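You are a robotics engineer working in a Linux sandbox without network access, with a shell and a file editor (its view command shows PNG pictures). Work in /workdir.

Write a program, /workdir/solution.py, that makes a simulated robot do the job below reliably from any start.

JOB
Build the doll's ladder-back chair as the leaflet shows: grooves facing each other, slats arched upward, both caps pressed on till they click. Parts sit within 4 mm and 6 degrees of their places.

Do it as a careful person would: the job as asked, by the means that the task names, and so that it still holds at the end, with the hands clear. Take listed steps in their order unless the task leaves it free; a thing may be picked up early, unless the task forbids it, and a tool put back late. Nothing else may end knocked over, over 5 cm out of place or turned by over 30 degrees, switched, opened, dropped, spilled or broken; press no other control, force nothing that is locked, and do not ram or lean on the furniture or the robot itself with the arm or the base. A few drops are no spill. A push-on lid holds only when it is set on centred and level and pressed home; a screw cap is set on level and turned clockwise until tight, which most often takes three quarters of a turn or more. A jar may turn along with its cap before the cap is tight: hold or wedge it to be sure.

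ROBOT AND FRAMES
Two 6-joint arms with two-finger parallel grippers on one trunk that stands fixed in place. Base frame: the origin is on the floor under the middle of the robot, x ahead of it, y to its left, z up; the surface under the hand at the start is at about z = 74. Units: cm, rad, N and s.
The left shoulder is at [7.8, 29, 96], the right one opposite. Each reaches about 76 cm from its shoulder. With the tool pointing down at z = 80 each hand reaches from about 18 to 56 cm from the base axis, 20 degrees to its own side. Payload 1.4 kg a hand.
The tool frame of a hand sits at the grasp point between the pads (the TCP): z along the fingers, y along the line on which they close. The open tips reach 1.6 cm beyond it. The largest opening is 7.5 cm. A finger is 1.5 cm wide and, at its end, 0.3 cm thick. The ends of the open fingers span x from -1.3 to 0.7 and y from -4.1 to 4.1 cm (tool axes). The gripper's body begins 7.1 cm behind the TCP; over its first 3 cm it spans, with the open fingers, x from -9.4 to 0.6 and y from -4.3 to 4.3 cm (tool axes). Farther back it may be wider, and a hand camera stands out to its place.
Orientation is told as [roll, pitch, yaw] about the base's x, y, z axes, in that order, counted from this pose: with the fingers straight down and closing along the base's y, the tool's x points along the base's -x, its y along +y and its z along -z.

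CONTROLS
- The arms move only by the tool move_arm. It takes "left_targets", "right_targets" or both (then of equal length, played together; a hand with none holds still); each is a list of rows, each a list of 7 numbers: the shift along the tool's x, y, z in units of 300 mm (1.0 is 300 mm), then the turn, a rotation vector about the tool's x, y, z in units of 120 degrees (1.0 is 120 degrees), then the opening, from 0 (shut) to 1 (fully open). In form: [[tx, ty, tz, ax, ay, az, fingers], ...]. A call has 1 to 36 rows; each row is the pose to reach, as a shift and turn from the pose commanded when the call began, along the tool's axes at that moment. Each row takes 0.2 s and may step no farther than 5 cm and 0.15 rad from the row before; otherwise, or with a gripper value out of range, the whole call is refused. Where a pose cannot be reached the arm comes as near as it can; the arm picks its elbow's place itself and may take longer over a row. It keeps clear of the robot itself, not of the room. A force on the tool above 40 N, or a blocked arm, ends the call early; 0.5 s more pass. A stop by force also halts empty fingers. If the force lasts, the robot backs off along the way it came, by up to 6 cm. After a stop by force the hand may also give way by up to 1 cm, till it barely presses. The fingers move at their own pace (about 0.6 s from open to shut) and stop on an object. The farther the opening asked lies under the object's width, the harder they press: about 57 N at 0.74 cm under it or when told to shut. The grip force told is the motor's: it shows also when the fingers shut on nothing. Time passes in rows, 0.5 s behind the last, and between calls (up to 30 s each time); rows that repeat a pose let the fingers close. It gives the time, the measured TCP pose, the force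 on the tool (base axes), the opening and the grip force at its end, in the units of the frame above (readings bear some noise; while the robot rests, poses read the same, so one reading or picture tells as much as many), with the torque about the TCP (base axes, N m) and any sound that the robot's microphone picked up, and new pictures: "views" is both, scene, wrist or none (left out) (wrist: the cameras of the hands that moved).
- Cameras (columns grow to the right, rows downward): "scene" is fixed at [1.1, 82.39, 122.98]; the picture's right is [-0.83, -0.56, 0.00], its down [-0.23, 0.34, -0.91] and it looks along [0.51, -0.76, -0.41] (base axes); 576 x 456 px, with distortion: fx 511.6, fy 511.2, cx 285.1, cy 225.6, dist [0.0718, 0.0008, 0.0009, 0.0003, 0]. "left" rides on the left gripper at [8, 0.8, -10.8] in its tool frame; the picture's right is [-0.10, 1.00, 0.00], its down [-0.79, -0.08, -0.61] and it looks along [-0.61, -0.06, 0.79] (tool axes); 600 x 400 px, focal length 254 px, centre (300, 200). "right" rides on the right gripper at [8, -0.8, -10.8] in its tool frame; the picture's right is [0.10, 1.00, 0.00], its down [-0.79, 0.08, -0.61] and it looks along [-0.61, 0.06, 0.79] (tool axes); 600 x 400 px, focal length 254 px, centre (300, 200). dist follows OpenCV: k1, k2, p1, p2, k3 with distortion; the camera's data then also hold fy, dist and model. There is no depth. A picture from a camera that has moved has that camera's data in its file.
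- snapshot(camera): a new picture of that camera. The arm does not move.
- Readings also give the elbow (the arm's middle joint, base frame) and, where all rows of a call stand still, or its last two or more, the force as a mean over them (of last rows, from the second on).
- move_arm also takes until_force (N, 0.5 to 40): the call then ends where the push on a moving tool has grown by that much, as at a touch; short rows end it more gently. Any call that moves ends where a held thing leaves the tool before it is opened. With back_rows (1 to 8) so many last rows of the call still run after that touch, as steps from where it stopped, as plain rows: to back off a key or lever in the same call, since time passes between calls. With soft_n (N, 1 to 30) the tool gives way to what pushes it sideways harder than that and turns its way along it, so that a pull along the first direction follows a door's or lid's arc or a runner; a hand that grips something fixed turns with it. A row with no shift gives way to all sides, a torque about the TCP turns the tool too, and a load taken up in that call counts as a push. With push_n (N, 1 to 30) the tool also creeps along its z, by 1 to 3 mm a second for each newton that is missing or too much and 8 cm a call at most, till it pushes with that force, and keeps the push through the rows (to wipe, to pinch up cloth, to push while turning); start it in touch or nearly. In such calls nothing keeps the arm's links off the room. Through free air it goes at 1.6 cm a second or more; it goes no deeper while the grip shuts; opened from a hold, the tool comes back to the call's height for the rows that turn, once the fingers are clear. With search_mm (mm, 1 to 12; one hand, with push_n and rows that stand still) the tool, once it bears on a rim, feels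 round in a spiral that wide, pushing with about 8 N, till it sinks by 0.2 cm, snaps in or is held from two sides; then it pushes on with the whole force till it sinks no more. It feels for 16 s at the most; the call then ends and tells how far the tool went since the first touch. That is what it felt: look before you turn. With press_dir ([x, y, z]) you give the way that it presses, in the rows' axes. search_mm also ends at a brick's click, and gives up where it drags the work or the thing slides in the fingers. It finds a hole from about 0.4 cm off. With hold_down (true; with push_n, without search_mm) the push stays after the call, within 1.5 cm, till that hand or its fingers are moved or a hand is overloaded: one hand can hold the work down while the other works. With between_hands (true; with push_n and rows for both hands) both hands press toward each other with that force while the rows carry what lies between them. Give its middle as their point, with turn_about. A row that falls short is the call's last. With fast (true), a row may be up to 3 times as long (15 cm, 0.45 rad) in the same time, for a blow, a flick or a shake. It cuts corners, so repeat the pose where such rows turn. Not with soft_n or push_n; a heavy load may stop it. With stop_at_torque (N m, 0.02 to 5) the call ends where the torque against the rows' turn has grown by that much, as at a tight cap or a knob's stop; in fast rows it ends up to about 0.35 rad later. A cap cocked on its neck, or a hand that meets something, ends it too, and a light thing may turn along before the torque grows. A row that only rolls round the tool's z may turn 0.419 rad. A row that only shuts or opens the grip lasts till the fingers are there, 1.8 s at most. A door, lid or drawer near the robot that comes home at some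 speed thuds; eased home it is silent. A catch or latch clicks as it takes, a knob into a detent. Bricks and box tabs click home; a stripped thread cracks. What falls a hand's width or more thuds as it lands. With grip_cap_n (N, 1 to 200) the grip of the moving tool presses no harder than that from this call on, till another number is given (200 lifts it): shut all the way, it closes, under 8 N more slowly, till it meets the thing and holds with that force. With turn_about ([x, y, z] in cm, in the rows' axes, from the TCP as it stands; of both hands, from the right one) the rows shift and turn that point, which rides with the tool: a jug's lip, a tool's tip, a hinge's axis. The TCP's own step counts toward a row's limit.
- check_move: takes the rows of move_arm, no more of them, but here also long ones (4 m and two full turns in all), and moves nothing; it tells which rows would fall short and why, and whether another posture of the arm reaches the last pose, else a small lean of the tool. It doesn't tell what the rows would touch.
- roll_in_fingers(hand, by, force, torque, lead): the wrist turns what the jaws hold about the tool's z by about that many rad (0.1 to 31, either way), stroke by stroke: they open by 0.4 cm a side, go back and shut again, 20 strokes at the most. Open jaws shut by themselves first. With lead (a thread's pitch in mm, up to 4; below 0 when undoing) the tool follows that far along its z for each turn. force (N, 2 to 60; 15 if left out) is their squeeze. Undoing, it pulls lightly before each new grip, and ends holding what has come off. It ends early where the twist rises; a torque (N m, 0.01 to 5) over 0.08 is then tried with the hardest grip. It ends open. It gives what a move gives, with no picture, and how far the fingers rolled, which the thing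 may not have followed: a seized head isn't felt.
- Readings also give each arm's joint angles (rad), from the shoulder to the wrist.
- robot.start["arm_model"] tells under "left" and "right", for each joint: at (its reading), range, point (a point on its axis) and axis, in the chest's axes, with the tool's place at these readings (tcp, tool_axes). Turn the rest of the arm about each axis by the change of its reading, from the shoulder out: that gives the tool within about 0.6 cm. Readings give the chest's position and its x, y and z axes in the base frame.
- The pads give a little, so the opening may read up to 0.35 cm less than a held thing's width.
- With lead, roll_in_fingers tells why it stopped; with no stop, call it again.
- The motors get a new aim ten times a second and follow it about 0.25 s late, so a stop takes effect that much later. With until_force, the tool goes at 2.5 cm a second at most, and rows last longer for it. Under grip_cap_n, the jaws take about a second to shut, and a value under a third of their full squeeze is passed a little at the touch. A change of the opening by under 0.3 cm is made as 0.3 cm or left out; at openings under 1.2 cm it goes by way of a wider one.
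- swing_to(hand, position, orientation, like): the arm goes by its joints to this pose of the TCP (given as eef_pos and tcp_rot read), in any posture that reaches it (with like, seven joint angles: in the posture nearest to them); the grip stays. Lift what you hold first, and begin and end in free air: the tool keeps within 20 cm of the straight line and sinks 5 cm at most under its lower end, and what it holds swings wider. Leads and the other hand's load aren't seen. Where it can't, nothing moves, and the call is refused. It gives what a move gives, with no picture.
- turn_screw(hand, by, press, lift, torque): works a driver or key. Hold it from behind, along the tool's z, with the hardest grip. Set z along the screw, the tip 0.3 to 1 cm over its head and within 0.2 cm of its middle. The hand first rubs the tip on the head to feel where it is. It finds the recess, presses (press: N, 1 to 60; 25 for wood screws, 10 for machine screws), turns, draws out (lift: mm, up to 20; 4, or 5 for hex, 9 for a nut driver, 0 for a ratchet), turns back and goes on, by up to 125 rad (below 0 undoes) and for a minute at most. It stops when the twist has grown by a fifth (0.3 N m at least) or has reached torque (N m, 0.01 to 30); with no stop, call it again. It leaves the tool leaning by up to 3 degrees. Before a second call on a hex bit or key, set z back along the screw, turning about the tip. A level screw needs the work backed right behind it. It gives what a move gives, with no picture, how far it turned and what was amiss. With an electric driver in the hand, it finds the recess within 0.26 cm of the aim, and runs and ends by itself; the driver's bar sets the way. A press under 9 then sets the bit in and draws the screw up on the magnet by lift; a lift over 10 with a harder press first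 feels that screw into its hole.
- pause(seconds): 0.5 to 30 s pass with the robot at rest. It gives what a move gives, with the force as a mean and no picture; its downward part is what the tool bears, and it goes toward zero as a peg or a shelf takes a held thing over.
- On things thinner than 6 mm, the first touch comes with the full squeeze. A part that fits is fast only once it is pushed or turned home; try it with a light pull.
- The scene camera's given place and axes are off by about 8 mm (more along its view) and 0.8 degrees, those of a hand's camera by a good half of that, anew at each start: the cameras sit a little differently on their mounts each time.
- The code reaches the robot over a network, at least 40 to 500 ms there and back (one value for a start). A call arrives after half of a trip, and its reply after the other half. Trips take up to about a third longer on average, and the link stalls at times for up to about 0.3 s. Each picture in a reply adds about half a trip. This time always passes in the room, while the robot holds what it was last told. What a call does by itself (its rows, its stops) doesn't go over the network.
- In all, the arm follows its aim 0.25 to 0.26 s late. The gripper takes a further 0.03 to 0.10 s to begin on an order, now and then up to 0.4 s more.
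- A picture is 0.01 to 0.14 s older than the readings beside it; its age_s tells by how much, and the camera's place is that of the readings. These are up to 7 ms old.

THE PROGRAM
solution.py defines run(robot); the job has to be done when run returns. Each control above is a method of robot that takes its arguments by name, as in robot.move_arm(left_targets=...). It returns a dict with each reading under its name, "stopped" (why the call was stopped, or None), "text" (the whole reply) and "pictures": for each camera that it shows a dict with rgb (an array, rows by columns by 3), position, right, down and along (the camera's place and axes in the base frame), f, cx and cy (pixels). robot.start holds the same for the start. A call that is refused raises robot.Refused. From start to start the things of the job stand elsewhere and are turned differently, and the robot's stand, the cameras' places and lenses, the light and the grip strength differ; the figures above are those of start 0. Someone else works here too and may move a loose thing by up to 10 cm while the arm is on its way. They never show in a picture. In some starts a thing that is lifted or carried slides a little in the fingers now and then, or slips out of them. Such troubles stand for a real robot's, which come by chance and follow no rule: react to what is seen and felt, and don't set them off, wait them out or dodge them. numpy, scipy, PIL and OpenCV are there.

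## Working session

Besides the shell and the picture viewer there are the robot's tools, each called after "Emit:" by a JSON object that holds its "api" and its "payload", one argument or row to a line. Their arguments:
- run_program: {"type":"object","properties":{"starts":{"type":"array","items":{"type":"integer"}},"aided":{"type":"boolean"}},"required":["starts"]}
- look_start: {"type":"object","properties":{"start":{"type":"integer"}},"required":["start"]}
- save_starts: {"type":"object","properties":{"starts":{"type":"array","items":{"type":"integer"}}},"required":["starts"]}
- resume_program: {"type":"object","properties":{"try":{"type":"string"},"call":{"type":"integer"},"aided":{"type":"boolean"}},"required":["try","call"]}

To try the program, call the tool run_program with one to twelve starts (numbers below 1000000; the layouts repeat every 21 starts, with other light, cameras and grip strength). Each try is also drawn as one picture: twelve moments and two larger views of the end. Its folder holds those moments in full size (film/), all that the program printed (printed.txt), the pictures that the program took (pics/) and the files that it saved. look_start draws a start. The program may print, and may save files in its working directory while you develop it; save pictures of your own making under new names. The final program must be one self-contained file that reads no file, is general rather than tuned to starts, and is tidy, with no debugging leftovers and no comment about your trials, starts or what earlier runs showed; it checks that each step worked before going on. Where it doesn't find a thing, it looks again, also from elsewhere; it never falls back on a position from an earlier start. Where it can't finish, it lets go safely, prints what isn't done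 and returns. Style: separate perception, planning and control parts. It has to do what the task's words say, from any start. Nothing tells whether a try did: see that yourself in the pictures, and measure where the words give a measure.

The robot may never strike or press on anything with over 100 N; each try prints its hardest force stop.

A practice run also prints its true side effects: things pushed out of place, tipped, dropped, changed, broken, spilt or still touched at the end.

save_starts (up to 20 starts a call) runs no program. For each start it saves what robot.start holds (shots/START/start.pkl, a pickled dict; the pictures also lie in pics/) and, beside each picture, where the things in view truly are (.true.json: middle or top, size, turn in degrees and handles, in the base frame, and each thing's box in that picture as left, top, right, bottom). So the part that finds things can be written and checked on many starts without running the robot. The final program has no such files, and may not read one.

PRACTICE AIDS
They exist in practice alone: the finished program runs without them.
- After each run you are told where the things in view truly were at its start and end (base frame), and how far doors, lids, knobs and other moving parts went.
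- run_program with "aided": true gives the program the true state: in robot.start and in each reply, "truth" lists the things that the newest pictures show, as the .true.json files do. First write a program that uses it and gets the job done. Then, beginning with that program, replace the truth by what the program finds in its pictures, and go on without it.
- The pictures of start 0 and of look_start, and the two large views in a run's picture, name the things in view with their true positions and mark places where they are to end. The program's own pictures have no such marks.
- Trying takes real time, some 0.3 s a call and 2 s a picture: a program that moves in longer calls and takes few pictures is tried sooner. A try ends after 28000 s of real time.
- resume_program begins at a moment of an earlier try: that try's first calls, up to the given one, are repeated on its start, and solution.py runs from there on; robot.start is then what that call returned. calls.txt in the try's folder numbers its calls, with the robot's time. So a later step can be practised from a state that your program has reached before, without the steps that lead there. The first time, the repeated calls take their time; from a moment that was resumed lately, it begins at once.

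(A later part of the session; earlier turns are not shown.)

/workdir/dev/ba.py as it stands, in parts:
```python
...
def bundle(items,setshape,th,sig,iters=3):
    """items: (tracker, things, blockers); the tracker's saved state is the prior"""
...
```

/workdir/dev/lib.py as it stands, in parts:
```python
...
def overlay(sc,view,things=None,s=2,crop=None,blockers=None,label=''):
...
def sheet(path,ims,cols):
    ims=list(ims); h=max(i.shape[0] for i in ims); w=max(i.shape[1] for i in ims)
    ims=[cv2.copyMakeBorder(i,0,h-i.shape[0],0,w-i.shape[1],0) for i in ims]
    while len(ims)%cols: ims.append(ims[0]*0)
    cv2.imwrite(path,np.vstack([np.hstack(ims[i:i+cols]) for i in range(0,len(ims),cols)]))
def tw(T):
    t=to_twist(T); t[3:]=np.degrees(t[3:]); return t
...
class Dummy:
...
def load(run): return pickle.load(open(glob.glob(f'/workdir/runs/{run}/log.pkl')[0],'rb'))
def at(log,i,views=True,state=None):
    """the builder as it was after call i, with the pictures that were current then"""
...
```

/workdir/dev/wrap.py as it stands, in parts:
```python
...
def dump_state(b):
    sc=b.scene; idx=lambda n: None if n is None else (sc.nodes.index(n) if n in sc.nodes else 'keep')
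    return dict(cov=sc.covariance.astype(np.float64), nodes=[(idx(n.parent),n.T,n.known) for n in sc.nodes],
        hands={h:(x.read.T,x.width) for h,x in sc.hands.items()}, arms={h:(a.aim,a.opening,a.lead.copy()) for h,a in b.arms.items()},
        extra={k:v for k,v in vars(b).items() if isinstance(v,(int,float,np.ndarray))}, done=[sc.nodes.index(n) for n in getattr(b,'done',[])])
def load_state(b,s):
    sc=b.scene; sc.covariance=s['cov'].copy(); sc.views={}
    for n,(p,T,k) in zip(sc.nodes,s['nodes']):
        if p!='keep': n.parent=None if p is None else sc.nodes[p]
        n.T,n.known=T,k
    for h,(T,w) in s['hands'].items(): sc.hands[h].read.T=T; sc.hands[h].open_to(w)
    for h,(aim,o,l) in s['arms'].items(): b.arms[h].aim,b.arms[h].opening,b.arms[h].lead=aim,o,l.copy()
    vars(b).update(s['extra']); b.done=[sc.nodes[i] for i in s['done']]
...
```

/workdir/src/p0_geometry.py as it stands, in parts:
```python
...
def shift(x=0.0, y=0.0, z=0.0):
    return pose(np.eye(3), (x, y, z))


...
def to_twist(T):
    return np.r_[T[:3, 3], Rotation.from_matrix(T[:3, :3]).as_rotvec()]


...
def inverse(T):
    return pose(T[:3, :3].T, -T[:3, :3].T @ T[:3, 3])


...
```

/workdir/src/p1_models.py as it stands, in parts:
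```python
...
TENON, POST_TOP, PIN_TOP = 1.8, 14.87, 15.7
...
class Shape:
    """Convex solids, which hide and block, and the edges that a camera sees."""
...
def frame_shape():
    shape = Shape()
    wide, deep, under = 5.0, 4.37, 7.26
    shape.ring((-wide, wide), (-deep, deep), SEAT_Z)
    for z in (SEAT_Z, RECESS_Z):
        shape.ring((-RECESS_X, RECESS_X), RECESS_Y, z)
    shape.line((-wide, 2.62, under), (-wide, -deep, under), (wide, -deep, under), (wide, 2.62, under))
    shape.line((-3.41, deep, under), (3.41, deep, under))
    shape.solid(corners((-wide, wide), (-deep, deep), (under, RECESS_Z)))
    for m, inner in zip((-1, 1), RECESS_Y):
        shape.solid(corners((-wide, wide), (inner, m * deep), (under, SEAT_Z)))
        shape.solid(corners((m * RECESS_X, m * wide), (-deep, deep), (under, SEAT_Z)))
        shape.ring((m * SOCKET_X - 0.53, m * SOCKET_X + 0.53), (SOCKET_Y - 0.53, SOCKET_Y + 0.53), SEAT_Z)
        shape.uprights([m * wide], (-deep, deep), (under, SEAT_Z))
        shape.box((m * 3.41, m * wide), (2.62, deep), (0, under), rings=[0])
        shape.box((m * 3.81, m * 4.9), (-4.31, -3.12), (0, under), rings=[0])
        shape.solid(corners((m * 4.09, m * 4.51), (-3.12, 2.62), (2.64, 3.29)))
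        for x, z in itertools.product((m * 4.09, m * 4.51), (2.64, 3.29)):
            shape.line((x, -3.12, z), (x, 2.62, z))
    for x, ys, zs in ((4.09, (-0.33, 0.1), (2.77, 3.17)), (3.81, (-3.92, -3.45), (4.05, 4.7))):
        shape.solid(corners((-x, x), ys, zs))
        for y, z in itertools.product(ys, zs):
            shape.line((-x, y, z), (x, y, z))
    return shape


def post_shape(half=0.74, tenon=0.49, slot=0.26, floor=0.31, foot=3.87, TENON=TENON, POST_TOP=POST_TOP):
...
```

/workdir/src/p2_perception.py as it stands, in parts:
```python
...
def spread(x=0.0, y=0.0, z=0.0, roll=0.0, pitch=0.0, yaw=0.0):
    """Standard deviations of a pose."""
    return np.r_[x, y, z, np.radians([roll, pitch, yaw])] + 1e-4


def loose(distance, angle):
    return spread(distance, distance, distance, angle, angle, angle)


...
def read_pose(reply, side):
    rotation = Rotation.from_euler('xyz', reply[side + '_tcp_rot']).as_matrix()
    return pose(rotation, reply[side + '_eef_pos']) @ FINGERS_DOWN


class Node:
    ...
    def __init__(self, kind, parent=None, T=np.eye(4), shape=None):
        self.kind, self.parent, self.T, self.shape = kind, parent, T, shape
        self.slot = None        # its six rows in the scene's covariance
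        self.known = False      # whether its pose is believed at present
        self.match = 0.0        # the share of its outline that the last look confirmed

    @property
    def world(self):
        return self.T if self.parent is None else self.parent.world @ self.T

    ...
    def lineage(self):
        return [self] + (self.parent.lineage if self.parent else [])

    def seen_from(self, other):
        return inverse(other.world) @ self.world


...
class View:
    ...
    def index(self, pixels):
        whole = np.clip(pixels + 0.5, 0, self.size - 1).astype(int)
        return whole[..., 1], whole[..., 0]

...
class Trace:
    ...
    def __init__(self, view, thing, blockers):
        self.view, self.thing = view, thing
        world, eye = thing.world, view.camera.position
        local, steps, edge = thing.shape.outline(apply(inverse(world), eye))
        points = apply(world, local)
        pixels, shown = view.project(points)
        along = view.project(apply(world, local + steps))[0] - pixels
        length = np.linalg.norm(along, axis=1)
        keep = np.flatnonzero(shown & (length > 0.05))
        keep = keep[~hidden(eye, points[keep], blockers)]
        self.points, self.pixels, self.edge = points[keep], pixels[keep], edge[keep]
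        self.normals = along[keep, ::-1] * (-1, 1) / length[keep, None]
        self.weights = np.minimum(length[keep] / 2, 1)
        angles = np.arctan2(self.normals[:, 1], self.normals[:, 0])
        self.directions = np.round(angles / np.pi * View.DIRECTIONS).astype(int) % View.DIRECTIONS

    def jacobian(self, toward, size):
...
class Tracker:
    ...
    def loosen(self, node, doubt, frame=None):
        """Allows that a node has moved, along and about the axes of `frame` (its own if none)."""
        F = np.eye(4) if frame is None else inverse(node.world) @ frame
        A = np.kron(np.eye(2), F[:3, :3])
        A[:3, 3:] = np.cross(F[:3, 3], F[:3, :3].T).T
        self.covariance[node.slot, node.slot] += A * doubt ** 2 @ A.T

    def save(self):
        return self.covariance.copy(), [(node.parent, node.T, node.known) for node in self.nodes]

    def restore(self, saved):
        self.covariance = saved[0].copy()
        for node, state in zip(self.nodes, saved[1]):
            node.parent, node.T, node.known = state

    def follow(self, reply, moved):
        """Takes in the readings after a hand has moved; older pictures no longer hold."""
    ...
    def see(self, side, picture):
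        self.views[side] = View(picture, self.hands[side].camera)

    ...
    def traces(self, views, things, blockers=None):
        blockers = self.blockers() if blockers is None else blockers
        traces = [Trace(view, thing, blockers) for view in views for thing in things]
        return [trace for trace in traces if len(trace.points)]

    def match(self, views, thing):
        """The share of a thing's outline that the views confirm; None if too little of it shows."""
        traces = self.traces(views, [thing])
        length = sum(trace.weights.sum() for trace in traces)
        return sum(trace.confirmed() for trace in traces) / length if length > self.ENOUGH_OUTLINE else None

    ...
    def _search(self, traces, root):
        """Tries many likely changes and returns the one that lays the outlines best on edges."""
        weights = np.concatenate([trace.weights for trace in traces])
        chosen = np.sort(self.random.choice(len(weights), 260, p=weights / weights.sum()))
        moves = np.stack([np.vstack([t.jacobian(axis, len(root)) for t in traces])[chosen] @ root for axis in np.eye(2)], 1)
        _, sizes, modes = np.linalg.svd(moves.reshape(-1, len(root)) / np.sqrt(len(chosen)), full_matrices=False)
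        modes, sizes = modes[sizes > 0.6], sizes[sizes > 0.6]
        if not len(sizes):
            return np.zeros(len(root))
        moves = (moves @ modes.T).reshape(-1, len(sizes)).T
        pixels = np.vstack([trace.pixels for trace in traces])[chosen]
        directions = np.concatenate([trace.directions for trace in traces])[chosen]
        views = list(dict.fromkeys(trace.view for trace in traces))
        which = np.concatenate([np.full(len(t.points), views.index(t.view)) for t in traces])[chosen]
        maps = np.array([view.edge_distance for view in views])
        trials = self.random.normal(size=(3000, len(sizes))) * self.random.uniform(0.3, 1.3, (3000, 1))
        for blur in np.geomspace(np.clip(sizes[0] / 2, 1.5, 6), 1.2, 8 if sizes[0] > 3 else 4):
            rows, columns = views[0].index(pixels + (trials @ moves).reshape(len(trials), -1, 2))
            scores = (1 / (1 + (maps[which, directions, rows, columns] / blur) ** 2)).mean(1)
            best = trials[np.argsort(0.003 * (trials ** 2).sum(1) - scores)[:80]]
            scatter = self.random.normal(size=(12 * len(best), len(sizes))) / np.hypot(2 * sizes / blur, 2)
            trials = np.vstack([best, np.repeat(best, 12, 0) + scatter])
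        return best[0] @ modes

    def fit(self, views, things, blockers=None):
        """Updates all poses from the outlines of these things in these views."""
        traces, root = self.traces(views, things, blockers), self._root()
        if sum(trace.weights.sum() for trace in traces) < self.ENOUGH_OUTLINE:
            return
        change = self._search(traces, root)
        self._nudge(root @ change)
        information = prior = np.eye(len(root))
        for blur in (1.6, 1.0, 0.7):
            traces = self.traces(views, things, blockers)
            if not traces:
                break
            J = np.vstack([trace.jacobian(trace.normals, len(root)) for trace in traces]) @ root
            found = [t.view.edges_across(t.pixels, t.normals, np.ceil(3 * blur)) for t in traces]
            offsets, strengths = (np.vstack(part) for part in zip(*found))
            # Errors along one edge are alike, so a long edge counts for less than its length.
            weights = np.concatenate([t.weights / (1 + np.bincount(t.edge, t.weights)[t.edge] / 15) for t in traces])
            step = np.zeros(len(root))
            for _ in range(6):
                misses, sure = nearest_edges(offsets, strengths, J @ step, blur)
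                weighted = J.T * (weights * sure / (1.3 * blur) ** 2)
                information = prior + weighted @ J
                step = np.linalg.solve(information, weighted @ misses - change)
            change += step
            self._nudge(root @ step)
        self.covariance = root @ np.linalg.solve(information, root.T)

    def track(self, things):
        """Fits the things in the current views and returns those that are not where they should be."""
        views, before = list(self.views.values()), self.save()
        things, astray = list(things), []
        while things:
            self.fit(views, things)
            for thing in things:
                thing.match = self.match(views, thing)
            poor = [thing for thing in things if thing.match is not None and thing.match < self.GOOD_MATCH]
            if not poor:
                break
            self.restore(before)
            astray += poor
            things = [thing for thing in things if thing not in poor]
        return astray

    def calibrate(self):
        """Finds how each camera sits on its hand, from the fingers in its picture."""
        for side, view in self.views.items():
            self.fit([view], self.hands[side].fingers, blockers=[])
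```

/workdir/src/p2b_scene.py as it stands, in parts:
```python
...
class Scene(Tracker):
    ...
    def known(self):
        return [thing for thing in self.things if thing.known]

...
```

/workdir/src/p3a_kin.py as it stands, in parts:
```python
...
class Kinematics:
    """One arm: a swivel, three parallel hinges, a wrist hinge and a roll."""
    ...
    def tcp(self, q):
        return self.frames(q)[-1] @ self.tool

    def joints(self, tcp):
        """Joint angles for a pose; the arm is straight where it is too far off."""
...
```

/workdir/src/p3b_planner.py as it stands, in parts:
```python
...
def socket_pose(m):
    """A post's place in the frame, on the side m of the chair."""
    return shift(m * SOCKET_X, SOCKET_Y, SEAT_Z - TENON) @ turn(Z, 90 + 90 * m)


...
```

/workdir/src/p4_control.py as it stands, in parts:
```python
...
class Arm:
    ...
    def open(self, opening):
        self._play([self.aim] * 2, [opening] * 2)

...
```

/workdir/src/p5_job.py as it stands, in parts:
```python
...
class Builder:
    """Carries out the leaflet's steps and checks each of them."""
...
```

```bash
cd /workdir; python - <<'E'
import re
p='src/p2_perception.py'; s=open(p).read()
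a=s.index('    def track(self, things):'); b=s.index('    def calibrate(self):')
s=s[:a]+'''    def _confirm(self, view, group):
        """Fits those things of a group that a view bears out, and returns the others."""
        before = self.save()
        self.fit([view], group)
        matches = [self.match([view], thing) for thing in group]
        self.report += [(thing.kind, view is self.views.get('left') and 'L' or 'R', m and round(float(m), 2)) for thing, m in zip(group, matches) if m is not None]  #DEV
        poor = [thing for thing, match in zip(group, matches) if match is not None and match < self.GOOD_MATCH]
        if not poor:
            return []
        self.restore(before)
        rest = [thing for thing in group if thing not in poor]
        return poor + (self._confirm(view, rest) if rest else [])

    def track(self, things):
        """Fits the things in the current views, the clearest first. Returns those that are not where they should be."""
        groups = {}
        for trace in self.traces(self.views.values(), things):
            groups.setdefault((trace.view, trace.thing.lineage[-1]), {})[trace.thing] = trace.weights.sum()
        self.report = []  #DEV
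        doubtful = [(view, self._confirm(view, list(group)))
                    for (view, _), group in sorted(groups.items(), key=lambda item: -sum(item[1].values()))]
        return {thing for view, poor in doubtful if poor for thing in self._confirm(view, poor)}

'''+s[b:]
s=s.replace("        self.match = 0.0        # the share of its outline that the last look confirmed\n","")
open(p,'w').write(s)
E
cd dev; cat > r1.py <<'E'
from lib import *
log=load('009_start0'); ims=[]
b=at(log,36,state=34); sc=b.scene; F=sc.frame; post=sc.posts[1]
t=time.time(); print(sc.track([F,post]),sc.report,time.time()-t)
print(tw(inverse(F.world@socket_pose(-1)@shift(z=TENON))@post.world))
for h,x in sc.hands.items(): print(h,tw(x.tcp.seen_from(x.read)),tw(x.tcp.T))
ims+=[overlay(sc,v,s=1.3) for v in sc.views.values()]
b=at(log,36,state=34); sc=b.scene; F=sc.frame; post=sc.posts[1]
t=time.time(); print([t.kind for t in sc.track(sc.known())],sc.report,time.time()-t)
print(tw(inverse(F.world@socket_pose(-1)@shift(z=TENON))@post.world))
for h,x in sc.hands.items(): print(h,tw(x.tcp.seen_from(x.read)),tw(x.tcp.T))
ims+=[overlay(sc,v,s=1.3) for v in sc.views.values()]
sheet('../tmp/a.png',ims,2)
E
export OMP_NUM_THREADS=1 OPENBLAS_NUM_THREADS=1; python r1.py
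```

```text
set() [('frame', 'L', 0.74), ('post', 'R', 0.8), ('post', 'L', 0.77), ('frame', 'R', 0.75)] 0.631798505783081
[ 1.43 -0.8   1.67 -2.83 -1.18 -0.85]
left [ 0.05 -0.02 -0.23  1.05 -0.16 -0.86] [-0.01  0.03 -0.14  0.11 -0.14  0.17]
right [ 1.   -0.18 -0.66 -2.36  3.57  2.92] [ 0.65 -0.01 -0.58 -1.06  0.68  1.54]
[] [('frame', 'L', 0.74), ('post', 'L', 0.82), ('slat', 'L', 0.75), ('board', 'L', 0.79), ('post', 'R', 0.81), ('slat', 'R', 0.66), ('slat', 'R', 0.72), ('board', 'R', 0.75), ('post', 'R', 0.8), ('post', 'L', 0.75), ('board', 'L', 0.79), ('pad', 'L', 0.71), ('frame', 'R', 0.75), ('cap', 'L', 0.79), ('cap', 'R', 0.78)] 0.9918811321258545
[ 1.45 -0.78  1.55 -2.8  -0.82 -0.91]
left [ 0.13 -0.04 -0.23  1.04 -0.23 -0.98] [ 0.05  0.04 -0.14  0.1  -0.15  0.09]
right [ 1.22 -0.15 -0.68 -2.4   2.29  2.85] [ 0.8  -0.   -0.59 -1.05 -0.06  1.4 ]
```

View /workdir/tmp/a.png

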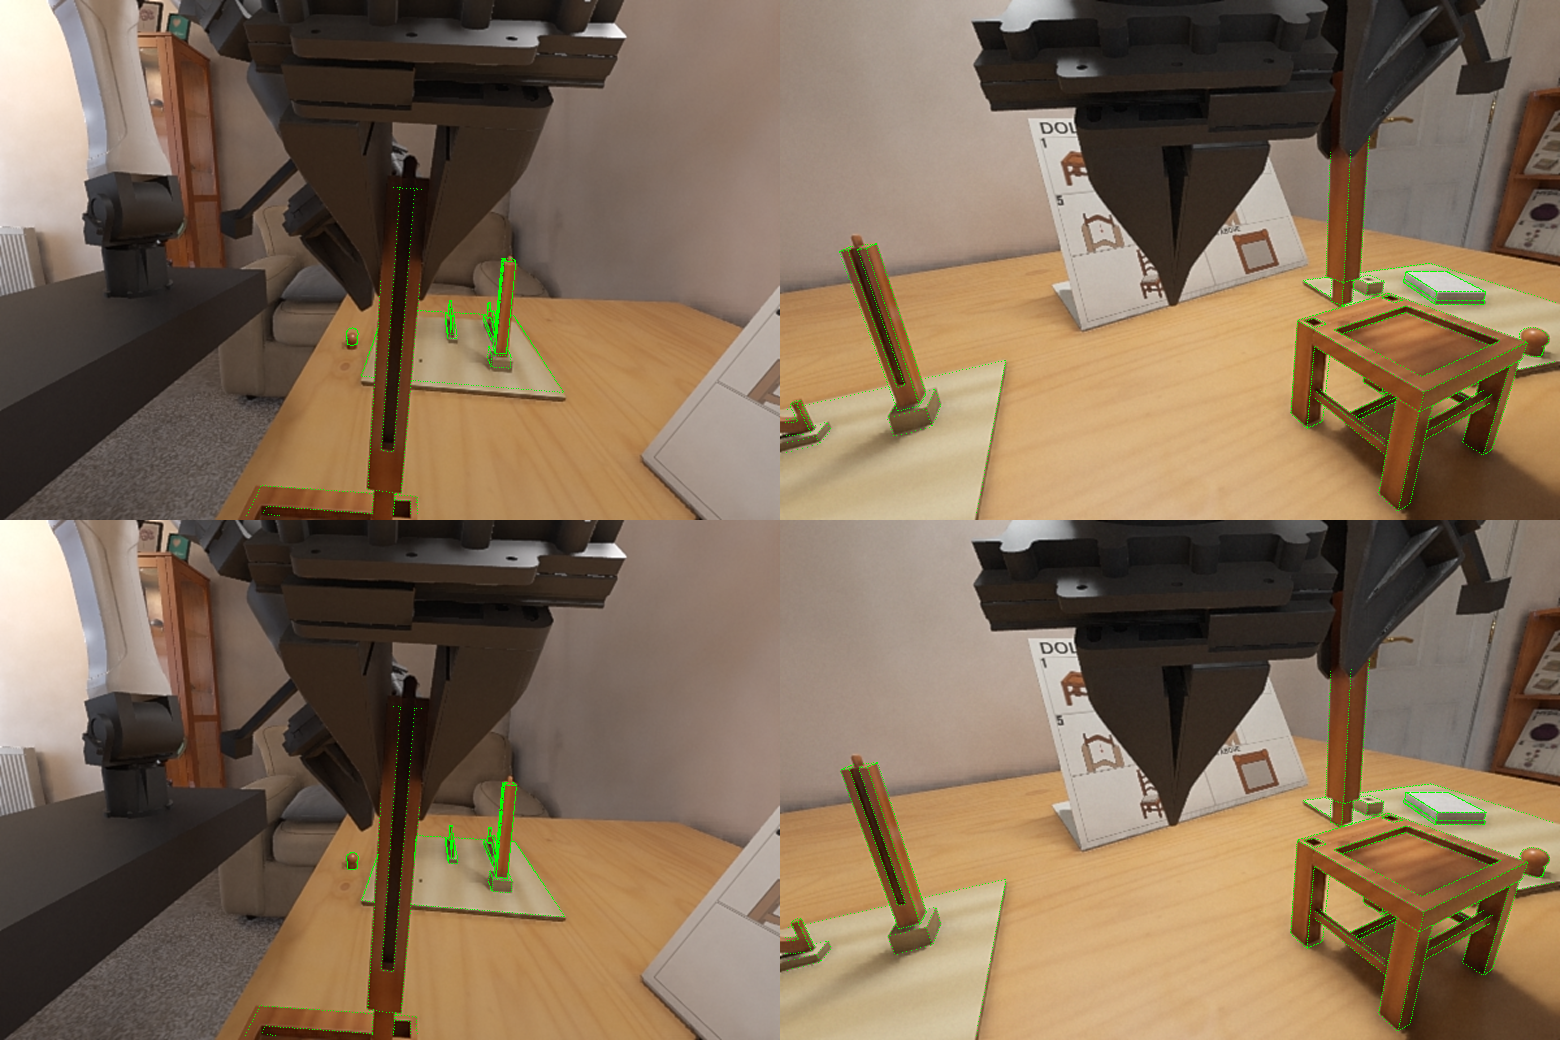

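```bash
cd /workdir; cat dev/ba.py dev/c2.py; python - <<'E'
p='src/p2_perception.py'; s=open(p).read()
s=s.replace("""        self.weights = np.minimum(length[keep] / 2, 1)
""","""        self.weights = np.minimum(length[keep] / 2, 1)
        # Errors along one edge are alike, so a long edge counts for less than its length.
        self.votes = self.weights / (1 + np.bincount(self.edge, self.weights)[self.edge] / 15)
""")
s=s.replace("""            # Errors along one edge are alike, so a long edge counts for less than its length.
            weights = np.concatenate([t.weights / (1 + np.bincount(t.edge, t.weights)[t.edge] / 15) for t in traces])
""","""            weights = np.concatenate([trace.votes for trace in traces])
""")
s=s.replace("""        weights = np.concatenate([trace.weights for trace in traces])
        chosen""","""        weights = np.concatenate([trace.votes for trace in traces])
        chosen""")
open(p,'w').write(s)
E
```

```text
from lib import *
def bundle(items,setshape,th,sig,iters=3):
    """items: (tracker, things, blockers); the tracker's saved state is the prior"""
    th=np.array(th,float); th0=th.copy(); pri=[it[0].save() for it in items]
    for k in range(iters):
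        H=np.diag(np.ones(len(th))/np.square(sig)); g=-H@(th-th0); rs=[]
        variants=[setshape(th)]+[setshape(th+1e-5*e) for e in np.eye(len(th))]
        for (sc,things,bl),p in zip(items,pri):
            sc.restore(p); variants[0](sc); V=list(sc.views.values()); sc.fit(V,things,bl)
            x=np.concatenate([to_twist(inverse(s[1])@n.T) for s,n in zip(p[1],sc.nodes)])
            tr=sc.traces(V,things,bl); N=np.vstack([t.normals for t in tr]); U=np.vstack([t.pixels for t in tr])
            Jn=np.vstack([t.jacobian(t.normals,len(x)) for t in tr])
            o,s=(np.vstack(a) for a in zip(*[t.view.edges_across(t.pixels,t.normals,5) for t in tr]))
            r,w=nearest_edges(o,s,0.,1.5 if k<iters-2 else .8); rs.append(np.sqrt((w*r*r).sum()/w.sum()))
            w=w*np.concatenate([t.weights/(1+np.bincount(t.edge,t.weights)[t.edge]/15) for t in tr])
            Jt=np.zeros((len(r),len(th)))
            from scipy.spatial import cKDTree
            for j,v in enumerate(variants[1:]):
                v(sc); U2=np.vstack([t.pixels for t in sc.traces(V,things,[])]); d,i=cKDTree(U2).query(U)
                Jt[:,j]=np.where(d<.01,((U2[i]-U)*N).sum(1)/1e-5,0)
            variants[0](sc)
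            A=np.linalg.inv(np.linalg.inv(p[0])+(Jn.T*w)@Jn); B=(Jt.T*w)@Jn; y=r+Jn@x
            H+=(Jt.T*w)@Jt-B@A@B.T; g+=(Jt.T*w)@y-B@A@((Jn.T*w)@y)
        th=th+np.linalg.solve(H,g); print(k,np.mean(rs).round(3),th.round(2).tolist())
    print('sd',np.sqrt(np.diag(np.linalg.inv(H))))
    return th
from ba import *
items=[]
for s in range(21):
    st=pickle.load(open(f'../shots/{s}/start.pkl','rb'))
    for h in SIDES:
        sc=Tracker(st); sc.views={h:sc.views[h]}; items.append((sc,sc.hands[h].fingers,[]))
def setshape(t):
    F=t[:15].reshape(-1,3); B=np.c_[t[15::2],np.zeros(4),t[16::2]]
    S=[finger_shape(m,F,B) for m in (-1,1)]
    for m,s in zip((-1,1),S): s.line(F[0]*(1,m,1),F[0]*(1,0,1))
    def f(sc):
        for h in sc.hands.values():
            for n,s in zip(h.fingers,S): n.shape=s
    return f
th=[0.65,0.23,1.6, .55,.55,.3, 0.5,0.87,-0.9, 0.8,2.25,-5.05, 0.7,2.5,-5.9,  .6,1.6,-0.3,1.5,-2.7,-1.3,-3.9,-3.1]
bundle(items,setshape,th,np.array([.03,.1,.02]+[.15]*12+[.03,.02]+[.15]*6),4)
D=np.array([tw(inverse(Hand(pickle.load(open('../shots/0/start.pkl','rb')),h).camera.T)@sc.hands[h].camera.T) for sc,_,_ in items for h in sc.views])
print(D[::2].mean(0),D[1::2].mean(0),D.std(0))
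```

```bash
cd /workdir/dev; cat > r2.py <<'E'
from ba import *
import copy
log=load('009_start0'); items=[]; ims=[]
b=at(log,29,views=False); sc=b.scene; F=sc.frame; post=sc.posts[1]
for i in range(30,70):
    l=log[i]
    if l['name']=='move_arm': sc.follow(l['r'],list(l['kw'])[0].split('_')[0]); continue
    for h,p in l['r']['pictures'].items(): sc.see(h,p)
    if log[i+1]['name']=='snapshot': continue
    sc.loosen(F,spread(.1,.1,0,0,0,1)); 
    if i==30: sc.loosen(post,loose(.2,1),sc.hands['right'].tcp.world)
    sc.track([F,post]); print(i,sc.report,tw(inverse(F.world@socket_pose(-1)@shift(z=TENON))@post.world),tw(inverse(post.T))[:3])
    if i in (30,36): ims.append(overlay(sc,sc.views['right'],s=2.5,crop=(post.centre,199))[:,330:670])
    if i in (36,45,55,68):
        c=Builder(Dummy(log[0]['r'])); load_state(c,dump_state(b))
        for j in (i-1,i):
            for h,p in log[j]['r']['pictures'].items(): c.scene.see(h,p)
        s=c.scene; s.loosen(s.posts[1],spread(.2,.02,.2,.3,2,.3),s.hands['right'].tcp.world); s.loosen(s.hands['right'].tcp,loose(.2,1)); s.loosen(s.hands['left'].tcp,loose(.2,1))
        items.append((s,[s.frame,s.posts[1],s.posts[0],s.boards[0]],None))
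sheet('../tmp/a.png',ims,3)
for i in (22,24,26):
    s=at(log,i).scene; s.loosen(s.hands['right'].tcp,loose(.2,1)); items.append((s,[s.posts[1],s.boards[1]],None))
def setshape(t):
    S=post_shape(*t)
    def f(sc):
        for p in sc.posts: p.shape=S
    return f
bundle(items,setshape,[.74,.49,.26,.31,3.87,1.8,14.87],[.05,.05,.05,.05,.2,.1,.3],3)
E
export OMP_NUM_THREADS=1 OPENBLAS_NUM_THREADS=1; python r2.py; grep -A12 '"grooved post"' ../shots/0/pics/*scene*.true.json | head -40 | tr -d '\n '
```

```text
30 [('post', 'R', 0.82)] [  24.58   12.75   -4.9     0.24   -0.53 -101.05] [-0.21  0.03 11.57]
36 [('frame', 'L', 0.74), ('post', 'R', 0.82), ('post', 'L', 0.78), ('frame', 'R', 0.81)] [ 1.48 -0.77  1.65 -2.24 -1.95 -0.67] [-0.2   0.03 11.56]
39 [('frame', 'L', 0.74), ('post', 'R', 0.82), ('frame', 'R', 0.82), ('post', 'L', 0.77)] [ 1.73 -0.11  0.16 -1.02  0.15  1.36] [-0.16  0.03 11.55]
42 [('frame', 'L', 0.75), ('post', 'R', 0.8), ('frame', 'R', 0.82), ('post', 'L', 0.79)] [ 1.62 -0.13  0.53 -0.52  0.25  1.52] [-0.15  0.03 11.55]
45 [('frame', 'L', 0.74), ('post', 'R', 0.82), ('frame', 'R', 0.83), ('post', 'L', 0.78)] [ 1.7   0.11  0.89 -0.65  0.42  1.54] [-0.15  0.03 11.54]
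48 [('frame', 'L', 0.74), ('post', 'R', 0.82), ('frame', 'R', 0.81), ('post', 'L', 0.79)] [ 1.63 -0.04  0.22 -0.95  0.77  1.9 ] [-0.14  0.03 11.54]
52 [('frame', 'L', 0.74), ('post', 'R', 0.82), ('frame', 'R', 0.81), ('post', 'L', 0.76)] [ 1.86 -0.08  0.26 -0.64  0.27  2.73] [-0.14  0.03 11.54]
55 [('frame', 'L', 0.74), ('post', 'R', 0.81), ('frame', 'R', 0.83), ('post', 'L', 0.76)] [ 1.63 -0.01  0.73 -0.12  0.26  2.97] [-0.14  0.03 11.54]
58 [('frame', 'L', 0.74), ('post', 'R', 0.81), ('frame', 'R', 0.83), ('post', 'L', 0.77)] [ 1.54  0.14  0.72 -0.2   0.57  3.08] [-0.13  0.03 11.54]
61 [('frame', 'L', 0.73), ('post', 'R', 0.81), ('frame', 'R', 0.83), ('post', 'L', 0.76)] [ 1.65  0.16  0.14 -0.24  0.74  3.01] [-0.13  0.03 11.54]
65 [('frame', 'L', 0.74), ('post', 'R', 0.81), ('frame', 'R', 0.82), ('post', 'L', 0.75)] [ 1.64  0.45  0.68 -0.08  0.68  3.24] [-0.13  0.03 11.54]
68 [('frame', 'L', 0.73), ('post', 'R', 0.83), ('frame', 'R', 0.82), ('post', 'L', 0.76)] [ 1.59  0.19  0.9  -0.13  0.33  3.79] [-0.13  0.03 11.54]
0 0.442 [0.73, 0.46, 0.25, 0.31, 3.83, 1.84, 14.82]
1 0.304 [0.73, 0.45, 0.26, 0.31, 3.85, 1.88, 14.83]
2 0.294 [0.73, 0.45, 0.26, 0.31, 3.85, 1.89, 14.84]
sd [0.   0.01 0.   0.05 0.02 0.02 0.01]
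{"time_s":0.0,"things":[{"name":"dollchairframe","centre":[51.3,9.6,78.2],"size":[10.0,8.8,8.5],"yaw":40.0,"tilt":0,"foot_top_z":[74.0,82.5],"box":[255,218,312,282]},{"name":"groovedpost","centre":[52.6,34.6,82.6],"size":[1.5,1.5,15.7],"yaw":176.0,"tilt":0,"foot_top_z":[74.8,90.5],"box":[172,238,194,321]},{"name":"groovedpost","centre":[52.1,-18.8,82.6],"size":[1.5,1.5,15.7],"yaw":167.0,"tilt":0,"foot_top_z":[74.8,90.5],"box":[343,152,354,210]},{"name":"archedslat","centre":[40.4,46.5,76.6],"size":[7.7,0.4,3.6],"yaw":-94.0,"tilt":0,"foot_top_z":[74.8,78.4],"box":[166,365,216,419]},{"name":"archedslat","centre":[47.3,46.0,76.6],"size":[7.7,0.4,3.6],"yaw":-94.0,"tilt":0,"foot_top_z":[74.8,78.4],"box":[130,345,180,395]},{"name":"archedslat","centre":[54.3,45.5,76.6],"size":[7.7,0.4,3.6],"yaw":-94.0,"tilt":0,"foot_top_z":[74.8,78.4],"box":[97,328,148,373]},{"name":"seatpad","centre":[46.9,-26.3,75.7],"size":[7.6,5.6,1.8],"yaw":148.0,"tilt":0,"foot_top_z":[74.8,76.6],"box":[362,197,400,218]},{"name":"postcap","centre":[30.9,40.5,75.2],"size":[1.9,1.9,2.4],"yaw":72.0,"tilt":0,"foot_top_z":[74.0,76.5],"box":[274,391,288,414]},{"name":"postcap","centre":[35.0,-18.3,76.0],"size":[1.9,1.9,2.4],"yaw":-107.0,"tilt":0,"foot_top_z":[74.8,77.2],"box":[412,222,421,234]},{"name":"partsboard","centre":[44.9,-23.3,75.3],"size":[24.0,25.0,2.6],"yaw":-103.0,"tilt":0,"foot_top_z":[74.0,76.6],"box":[310,191,458,252]},{"name":"partsboard","centre":[47.0,41.0,75.3],"size":[24.0,25.0,2.6],"yaw":-94.0,"tilt":0,"foot_top_z":[74.0,76.6],"box":[57,300,305,460]}]}
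```

View /workdir/tmp/a.png

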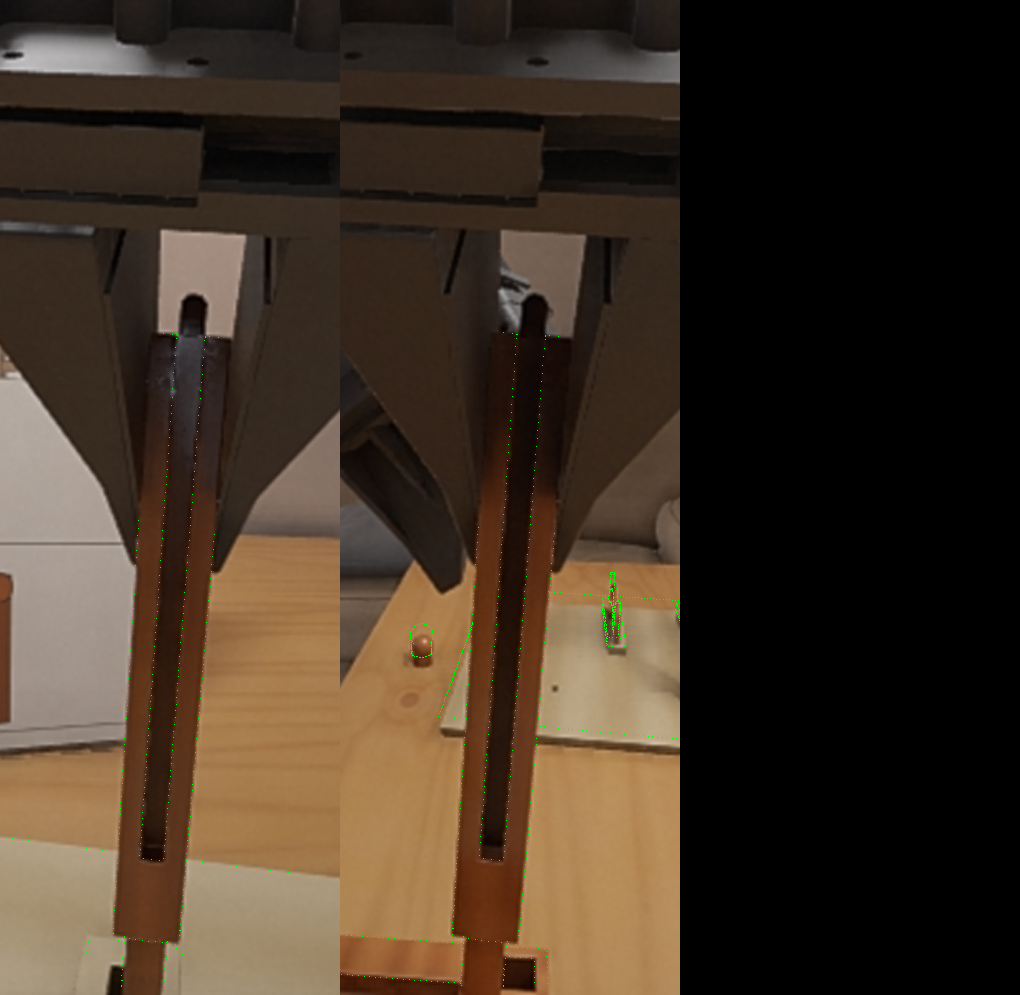

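```bash
cd /workdir/dev; cat lag.py; export OMP_NUM_THREADS=1 OPENBLAS_NUM_THREADS=1; python - <<'E'
from lib import *
log=load('009_start0'); K=Kinematics(log[0]['r'],'right'); np.set_printoptions(precision=1,formatter={'float':lambda x:'%6.1f'%x}); q0=None
for i,l in enumerate(log):
    if i>=34 and l['name']=='move_arm' and 'right_targets' in l['kw']:
        a=K.joints(l['state']['arms']['right'][0]); q=K.joints(read_pose(l['r'],'right')); q0=q if q0 is None else q0
        print(i,l['stack'][1][:4],'aim',(a-q0)*1e3,'read',(q-q0)*1e3,'lag',(a-q)*1e3)
E
```

```text
from lib import *
log=load(sys.argv[1]); h=sys.argv[2]; K=Kinematics(log[0]['r'],h); q0=None
for i in range(int(sys.argv[3]),min(len(log),int(sys.argv[4]))):
    l=log[i]
    if l['name']=='move_arm' and h+'_targets' in l['kw']:
        aim=l['state']['arms'][h][0]; qc=K.joints(aim); q=K.joints(read_pose(l['r'],h)); q0=qc if q0 is None else q0
        print(i,l['stack'][-2][:6].ljust(6),l['r']['time_s'],'dcmd',np.round(1e3*(qc-q0)).astype(int),'lag',np.round(1e3*(qc-q),1)); q0=qc
34 sett aim [  -9.0   13.0    5.1   -4.2   13.1   -0.9] read [   0.0    0.0    0.0    0.0    0.0    0.0] lag [  -9.0   13.0    5.1   -4.2   13.1   -0.9]
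37 sett aim [ -27.3   -8.0   90.0  -90.0   41.1   45.1] read [ -21.5  -13.6   86.0  -83.2   32.0   50.2] lag [  -5.8    5.6    4.1   -6.8    9.1   -5.1]
40 sett aim [ -22.9  -11.4   84.2  -85.0   35.3   47.6] read [ -16.3  -22.7   86.0  -82.5   26.0   50.6] lag [  -6.6   11.3   -1.7   -2.5    9.3   -2.9]
43 sett aim [ -25.3   -7.0   71.9  -73.1   37.3   54.8] read [ -22.6  -20.0   68.0  -65.5   31.0   55.2] lag [  -2.7   13.0    3.9   -7.6    6.3   -0.4]
46 glid aim [ -25.9    0.6   89.1  -93.4   43.5   64.3] read [ -22.7  -17.5   91.9  -90.3   37.2   59.5] lag [  -3.2   18.0   -2.9   -3.1    6.3    4.9]
49 glid aim [ -27.0  -11.7   55.4  -51.1   44.9   58.0] read [ -25.0  -18.4   73.1  -57.9   40.8   60.2] lag [  -2.0    6.7  -17.7    6.8    4.1   -2.2]
50 sett aim [ -25.6   -7.8   82.7  -80.1   44.4   70.5] read [ -20.1  -18.9   86.0  -72.4   33.4   77.5] lag [  -5.5   11.1   -3.3   -7.7   11.1   -7.1]
53 sett aim [ -21.0   -9.2   75.3  -74.1   39.2   74.4] read [ -14.3  -21.9   73.7  -64.5   27.3   78.1] lag [  -6.7   12.7    1.7   -9.6   11.8   -3.7]
56 sett aim [ -25.4   -6.9   76.2  -74.8   47.5   80.8] read [ -18.0  -15.5   67.5  -64.3   35.3   82.0] lag [  -7.4    8.6    8.7  -10.5   12.2   -1.3]
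59 glid aim [ -25.4   -3.7   88.6  -84.2   45.6   89.0] read [ -20.9  -16.5   93.1  -90.1   37.2   81.8] lag [  -4.5   12.8   -4.5    5.8    8.4    7.1]
62 glid aim [ -27.7  -12.7   59.5  -54.5   48.9   79.4] read [ -24.5  -15.0   67.1  -54.6   39.2   84.9] lag [  -3.2    2.3   -7.6    0.1    9.7   -5.5]
63 sett aim [ -24.5    0.5   64.0  -63.5   47.8   89.2] read [ -20.8   -9.3   62.3  -62.2   39.2   93.5] lag [  -3.7    9.8    1.7   -1.2    8.6   -4.3]
66 sett aim [ -20.6    2.4   51.7  -45.9   42.5   94.8] read [ -17.5  -10.2   49.6  -41.9   38.0   98.7] lag [  -3.1   12.6    2.1   -3.9    4.5   -3.9]
69 glid aim [ -22.0    6.5   71.2  -67.7   44.9   98.5] read [ -18.2   -6.8   73.8  -63.2   37.4  100.7] lag [  -3.8   13.3   -2.5   -4.5    7.4   -2.2]
72 glid aim [ -22.1   -1.1   36.7  -22.1   44.1   97.0] read [ -18.8   -9.3   62.2  -42.8   37.9   98.2] lag [  -3.2    8.2  -25.5   20.7    6.1   -1.3]
73 sett aim [ -19.1  -10.1   84.5  -69.3   46.6   94.5] read [ -12.7  -19.7   79.7  -63.5   34.7  100.8] lag [  -6.3    9.5    4.7   -5.8   11.9   -6.2]
76 sett aim [ -21.2  -17.8  100.8  -88.4   53.9   88.3] read [ -16.0  -26.2   96.0  -81.5   44.4   94.0] lag [  -5.2    8.5    4.8   -7.0    9.5   -5.7]
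79 sett aim [ -23.6  -19.3   97.2  -83.3   56.0   92.7] read [ -16.3  -30.4  102.2  -85.6   45.7   94.4] lag [  -7.2   11.1   -5.0    2.3   10.3   -1.7]
82 glid aim [ -25.8  -14.6  106.5  -94.6   55.9   97.2] read [ -19.4  -30.1  106.3  -90.9   48.0   95.9] lag [  -6.4   15.5    0.2   -3.7    7.9    1.2]
85 glid aim [ -25.8  -26.0   65.9  -46.6   58.0   92.7] read [ -21.0  -30.3   69.3  -40.0   50.2   96.4] lag [  -4.8    4.4   -3.5   -6.6    7.9   -3.7]
86 sett aim [ -25.3   -7.4   72.4  -65.0   53.7   95.4] read [ -18.8  -22.8   75.9  -64.6   41.0   99.3] lag [  -6.5   15.4   -3.5   -0.4   12.7   -3.9]
89 sett aim [ -29.6   -4.7   75.9  -70.5   64.7   97.3] read [ -26.1  -15.1   77.8  -73.3   58.6   99.7] lag [  -3.5   10.4   -1.9    2.8    6.0   -2.3]
92 sett aim [ -27.8   -4.9   69.5  -59.6   60.6  100.7] read [ -21.9  -12.4   63.7  -55.9   50.0  106.5] lag [  -5.9    7.5    5.8   -3.8   10.6   -5.8]
95 glid aim [ -27.9   -3.9   86.2  -75.9   58.0  101.7] read [ -25.7  -13.4   84.2  -70.6   50.7  105.5] lag [  -2.2    9.5    2.0   -5.2    7.3   -3.7]
98 glid aim [ -31.1  -10.2   47.5  -27.0   60.4  100.9] read [ -28.3  -13.3   54.3  -29.2   52.6  106.0] lag [  -2.8    3.1   -6.8    2.2    7.8   -5.1]
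```

```bash
cd /workdir; sed -i 's/^def post_shape(.*$/def post_shape():/; s/^TENON, POST_TOP, PIN_TOP = .*/TENON, POST_TOP, PIN_TOP = 1.87, 14.85, 15.7/' src/p1_models.py; python - <<'E'
p='src/p1_models.py'; s=open(p).read()
s=s.replace("""    shape = Shape()
    square = (-half, half)""","""    shape = Shape()
    half, tenon, slot, floor, foot = 0.735, 0.455, 0.26, 0.31, GROOVE_FOOT
    square = (-half, half)""").replace("TENON, POST_TOP, PIN_TOP = 1.87, 14.85, 15.7","TENON, GROOVE_FOOT, POST_TOP, PIN_TOP = 1.87, 3.86, 14.85, 15.7")
open(p,'w').write(s)
E
cd dev; export OMP_NUM_THREADS=1 OPENBLAS_NUM_THREADS=1; python - <<'E'
from lib import *
log=load('009_start0'); K=Kinematics(log[0]['r'],'right'); np.set_printoptions(precision=1,formatter={'float':lambda x:'%5.1f'%x})
b=at(log,29,views=False); sc=b.scene; F=sc.frame; post=sc.posts[1]; H=sc.hands['right']
for i in range(30,98):
    l=log[i]
    if l['name']=='move_arm': sc.follow(l['r'],list(l['kw'])[0].split('_')[0]); last=l; continue
    for h,p in l['r']['pictures'].items(): sc.see(h,p)
    if log[i+1]['name']=='snapshot': continue
    if i==30: sc.loosen(post,loose(.2,1),sc.hands['right'].tcp.world)
    sc.loosen(H.tcp,loose(.1,.1))
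    sc.track([F,post]); aim=last['state']['arms']['right'][0]
    q=np.array(last['r']['right_joint angles'])[[0,1,3,4,5,6]]; k=K.joints(H.read.T)
    if i==36: s=np.array([1,1,1,1,1,1]); q0=q;k0=k
    if i>=36: print(i,last['stack'][1][:4],'true-read',10*(H.tcp.position-H.read.position),'read-aim',10*(H.read.position-aim[:3,3]),1e3*to_twist(H.read.T@inverse(aim))[3:],'dq',1e3*(q-q0),1e3*(k-k0))
E
```

```text
Traceback (most recent call last):
  File "<stdin>", line 11, in <module>
NameError: name 'last' is not defined. Did you mean: 'list'?
```

```bash
cd /workdir/dev; export OMP_NUM_THREADS=1 OPENBLAS_NUM_THREADS=1; python - <<'E'
from lib import *
log=load('009_start0'); K=Kinematics(log[0]['r'],'right'); np.set_printoptions(precision=1,formatter={'float':lambda x:'%5.1f'%x})
b=at(log,29,views=False); sc=b.scene; F=sc.frame; post=sc.posts[1]; H=sc.hands['right']; last=log[29]
for i in range(30,98):
    l=log[i]
    if l['name']=='move_arm': sc.follow(l['r'],list(l['kw'])[0].split('_')[0]); last=l; continue
    for h,p in l['r']['pictures'].items(): sc.see(h,p)
    if log[i+1]['name']=='snapshot': continue
    if i==30: sc.loosen(post,loose(.2,1),sc.hands['right'].tcp.world)
    sc.loosen(H.tcp,loose(.1,.1))
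    sc.track([F,post]); aim=last['state']['arms']['right'][0]
    q=np.array(last['r']['right_joint angles'])[[0,1,3,4,5,6]]; k=K.joints(H.read.T)
    if i==36: s=np.array([1,1,1,1,1,1]); q0=q;k0=k
    if i>=36: print(i,last['stack'][1][:4],'true-read',10*(H.tcp.position-H.read.position),'read-aim',10*(H.read.position-aim[:3,3]),1e3*to_twist(H.read.T@inverse(aim))[3:],'dq',1e3*(abs(q-q0)-abs(k-k0)))
E
```

```text
36 sett true-read [  0.9  -9.6  -6.7] read-aim [ -1.3   1.9   6.7] [  0.5 -18.5   2.9] dq [  0.0   0.0   0.0   0.0   0.0   0.0]
39 sett true-read [  1.6 -10.7  -7.3] read-aim [ -1.0   0.8   2.8] [ -4.3 -10.5   4.6] dq [ -0.5   2.4   2.0   2.8   1.0  -1.2]
42 sett true-read [  1.7 -11.1  -7.6] read-aim [ -1.7   0.7   3.8] [ -1.6 -12.5   3.7] dq [ -0.3   1.3   2.0   1.5   2.0  -1.6]
45 sett true-read [  1.8 -11.3  -7.6] read-aim [ -0.6  -0.1   6.2] [  1.7 -10.8  -0.4] dq [  0.4   1.0   2.0   0.5   2.0  -1.2]
48 glid true-read [  2.0 -11.3  -7.5] read-aim [ -1.4  -0.3   6.7] [  3.6  -9.4  -3.6] dq [  0.3   1.5   1.1   0.7   2.8  -0.5]
52 sett true-read [  2.2 -11.5  -7.9] read-aim [ -2.0  -0.8   2.6] [ -7.3 -10.9   4.7] dq [ -0.1   2.1   2.0   2.6   1.6  -2.5]
55 sett true-read [  2.2 -11.4  -7.8] read-aim [ -1.9   0.0   4.9] [ -4.7 -12.6   3.0] dq [ -0.3   1.1   0.3   0.5   2.7  -0.1]
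58 sett true-read [  2.2 -11.7  -7.5] read-aim [ -1.0   1.2   5.3] [ -3.7 -12.6   1.8] dq [ -0.0   1.5   2.5   3.7   2.7  -2.0]
61 glid true-read [  2.5 -12.0  -7.5] read-aim [ -0.6   0.8   4.4] [  3.6 -10.5  -5.1] dq [  0.1   0.5  -0.1   0.9   0.8  -1.8]
65 sett true-read [  3.6 -13.2  -6.7] read-aim [  0.1   0.5   4.5] [  0.8 -15.6   2.2] dq [  0.2   2.7   2.7   2.8   0.8  -1.5]
68 sett true-read [  2.6 -11.9  -7.6] read-aim [ -0.6   0.4   5.9] [  3.8 -13.4   3.6] dq [  0.5  -0.2   1.4   2.1   0.0  -1.7]
71 glid true-read [  3.1 -12.6  -6.8] read-aim [ -1.4  -0.4   4.4] [ -0.9 -10.4   1.5] dq [ -0.2   2.2   3.2   4.8   0.6  -3.7]
75 sett true-read [  2.4 -12.1  -8.1] read-aim [ -0.4   0.9   4.8] [ -2.4 -17.2   4.6] dq [  0.3   1.3   2.3   2.5   2.3  -1.8]
78 sett true-read [  2.4 -12.0  -8.2] read-aim [ -0.5   0.7   4.4] [ -2.2 -14.0   4.3] dq [  0.0   1.8   4.0   4.5   2.6  -0.0]
81 sett true-read [  2.3 -12.2  -7.8] read-aim [ -1.7   0.9   3.0] [ -1.4 -13.3   2.9] dq [ -0.3   2.6   2.8   3.4   3.3  -2.4]
84 glid true-read [  2.3 -11.9  -7.7] read-aim [ -1.7   1.0   6.3] [  2.4 -12.6   1.3] dq [  0.6   0.9   2.7   2.1   1.0  -1.9]
88 sett true-read [  2.4 -11.7  -7.6] read-aim [ -1.2   0.3   5.1] [ -1.1 -18.4   2.5] dq [  1.2   0.2   1.1   1.4   3.0  -0.3]
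91 sett true-read [  2.6 -11.9  -7.5] read-aim [ -0.2   0.7   4.1] [  3.2 -13.6   1.9] dq [  0.9   0.9   3.2   3.7   2.4  -2.7]
94 sett true-read [  2.5 -11.9  -7.5] read-aim [  0.0   1.3   4.5] [ -1.0 -17.1   4.4] dq [ -0.9   1.6   3.3   3.1   1.0  -3.5]
97 glid true-read [  2.3 -11.7  -7.6] read-aim [ -0.1  -0.3   4.1] [ -0.9 -11.4   1.1] dq [ -0.7   0.6   1.8   1.4   1.3  -1.5]
```

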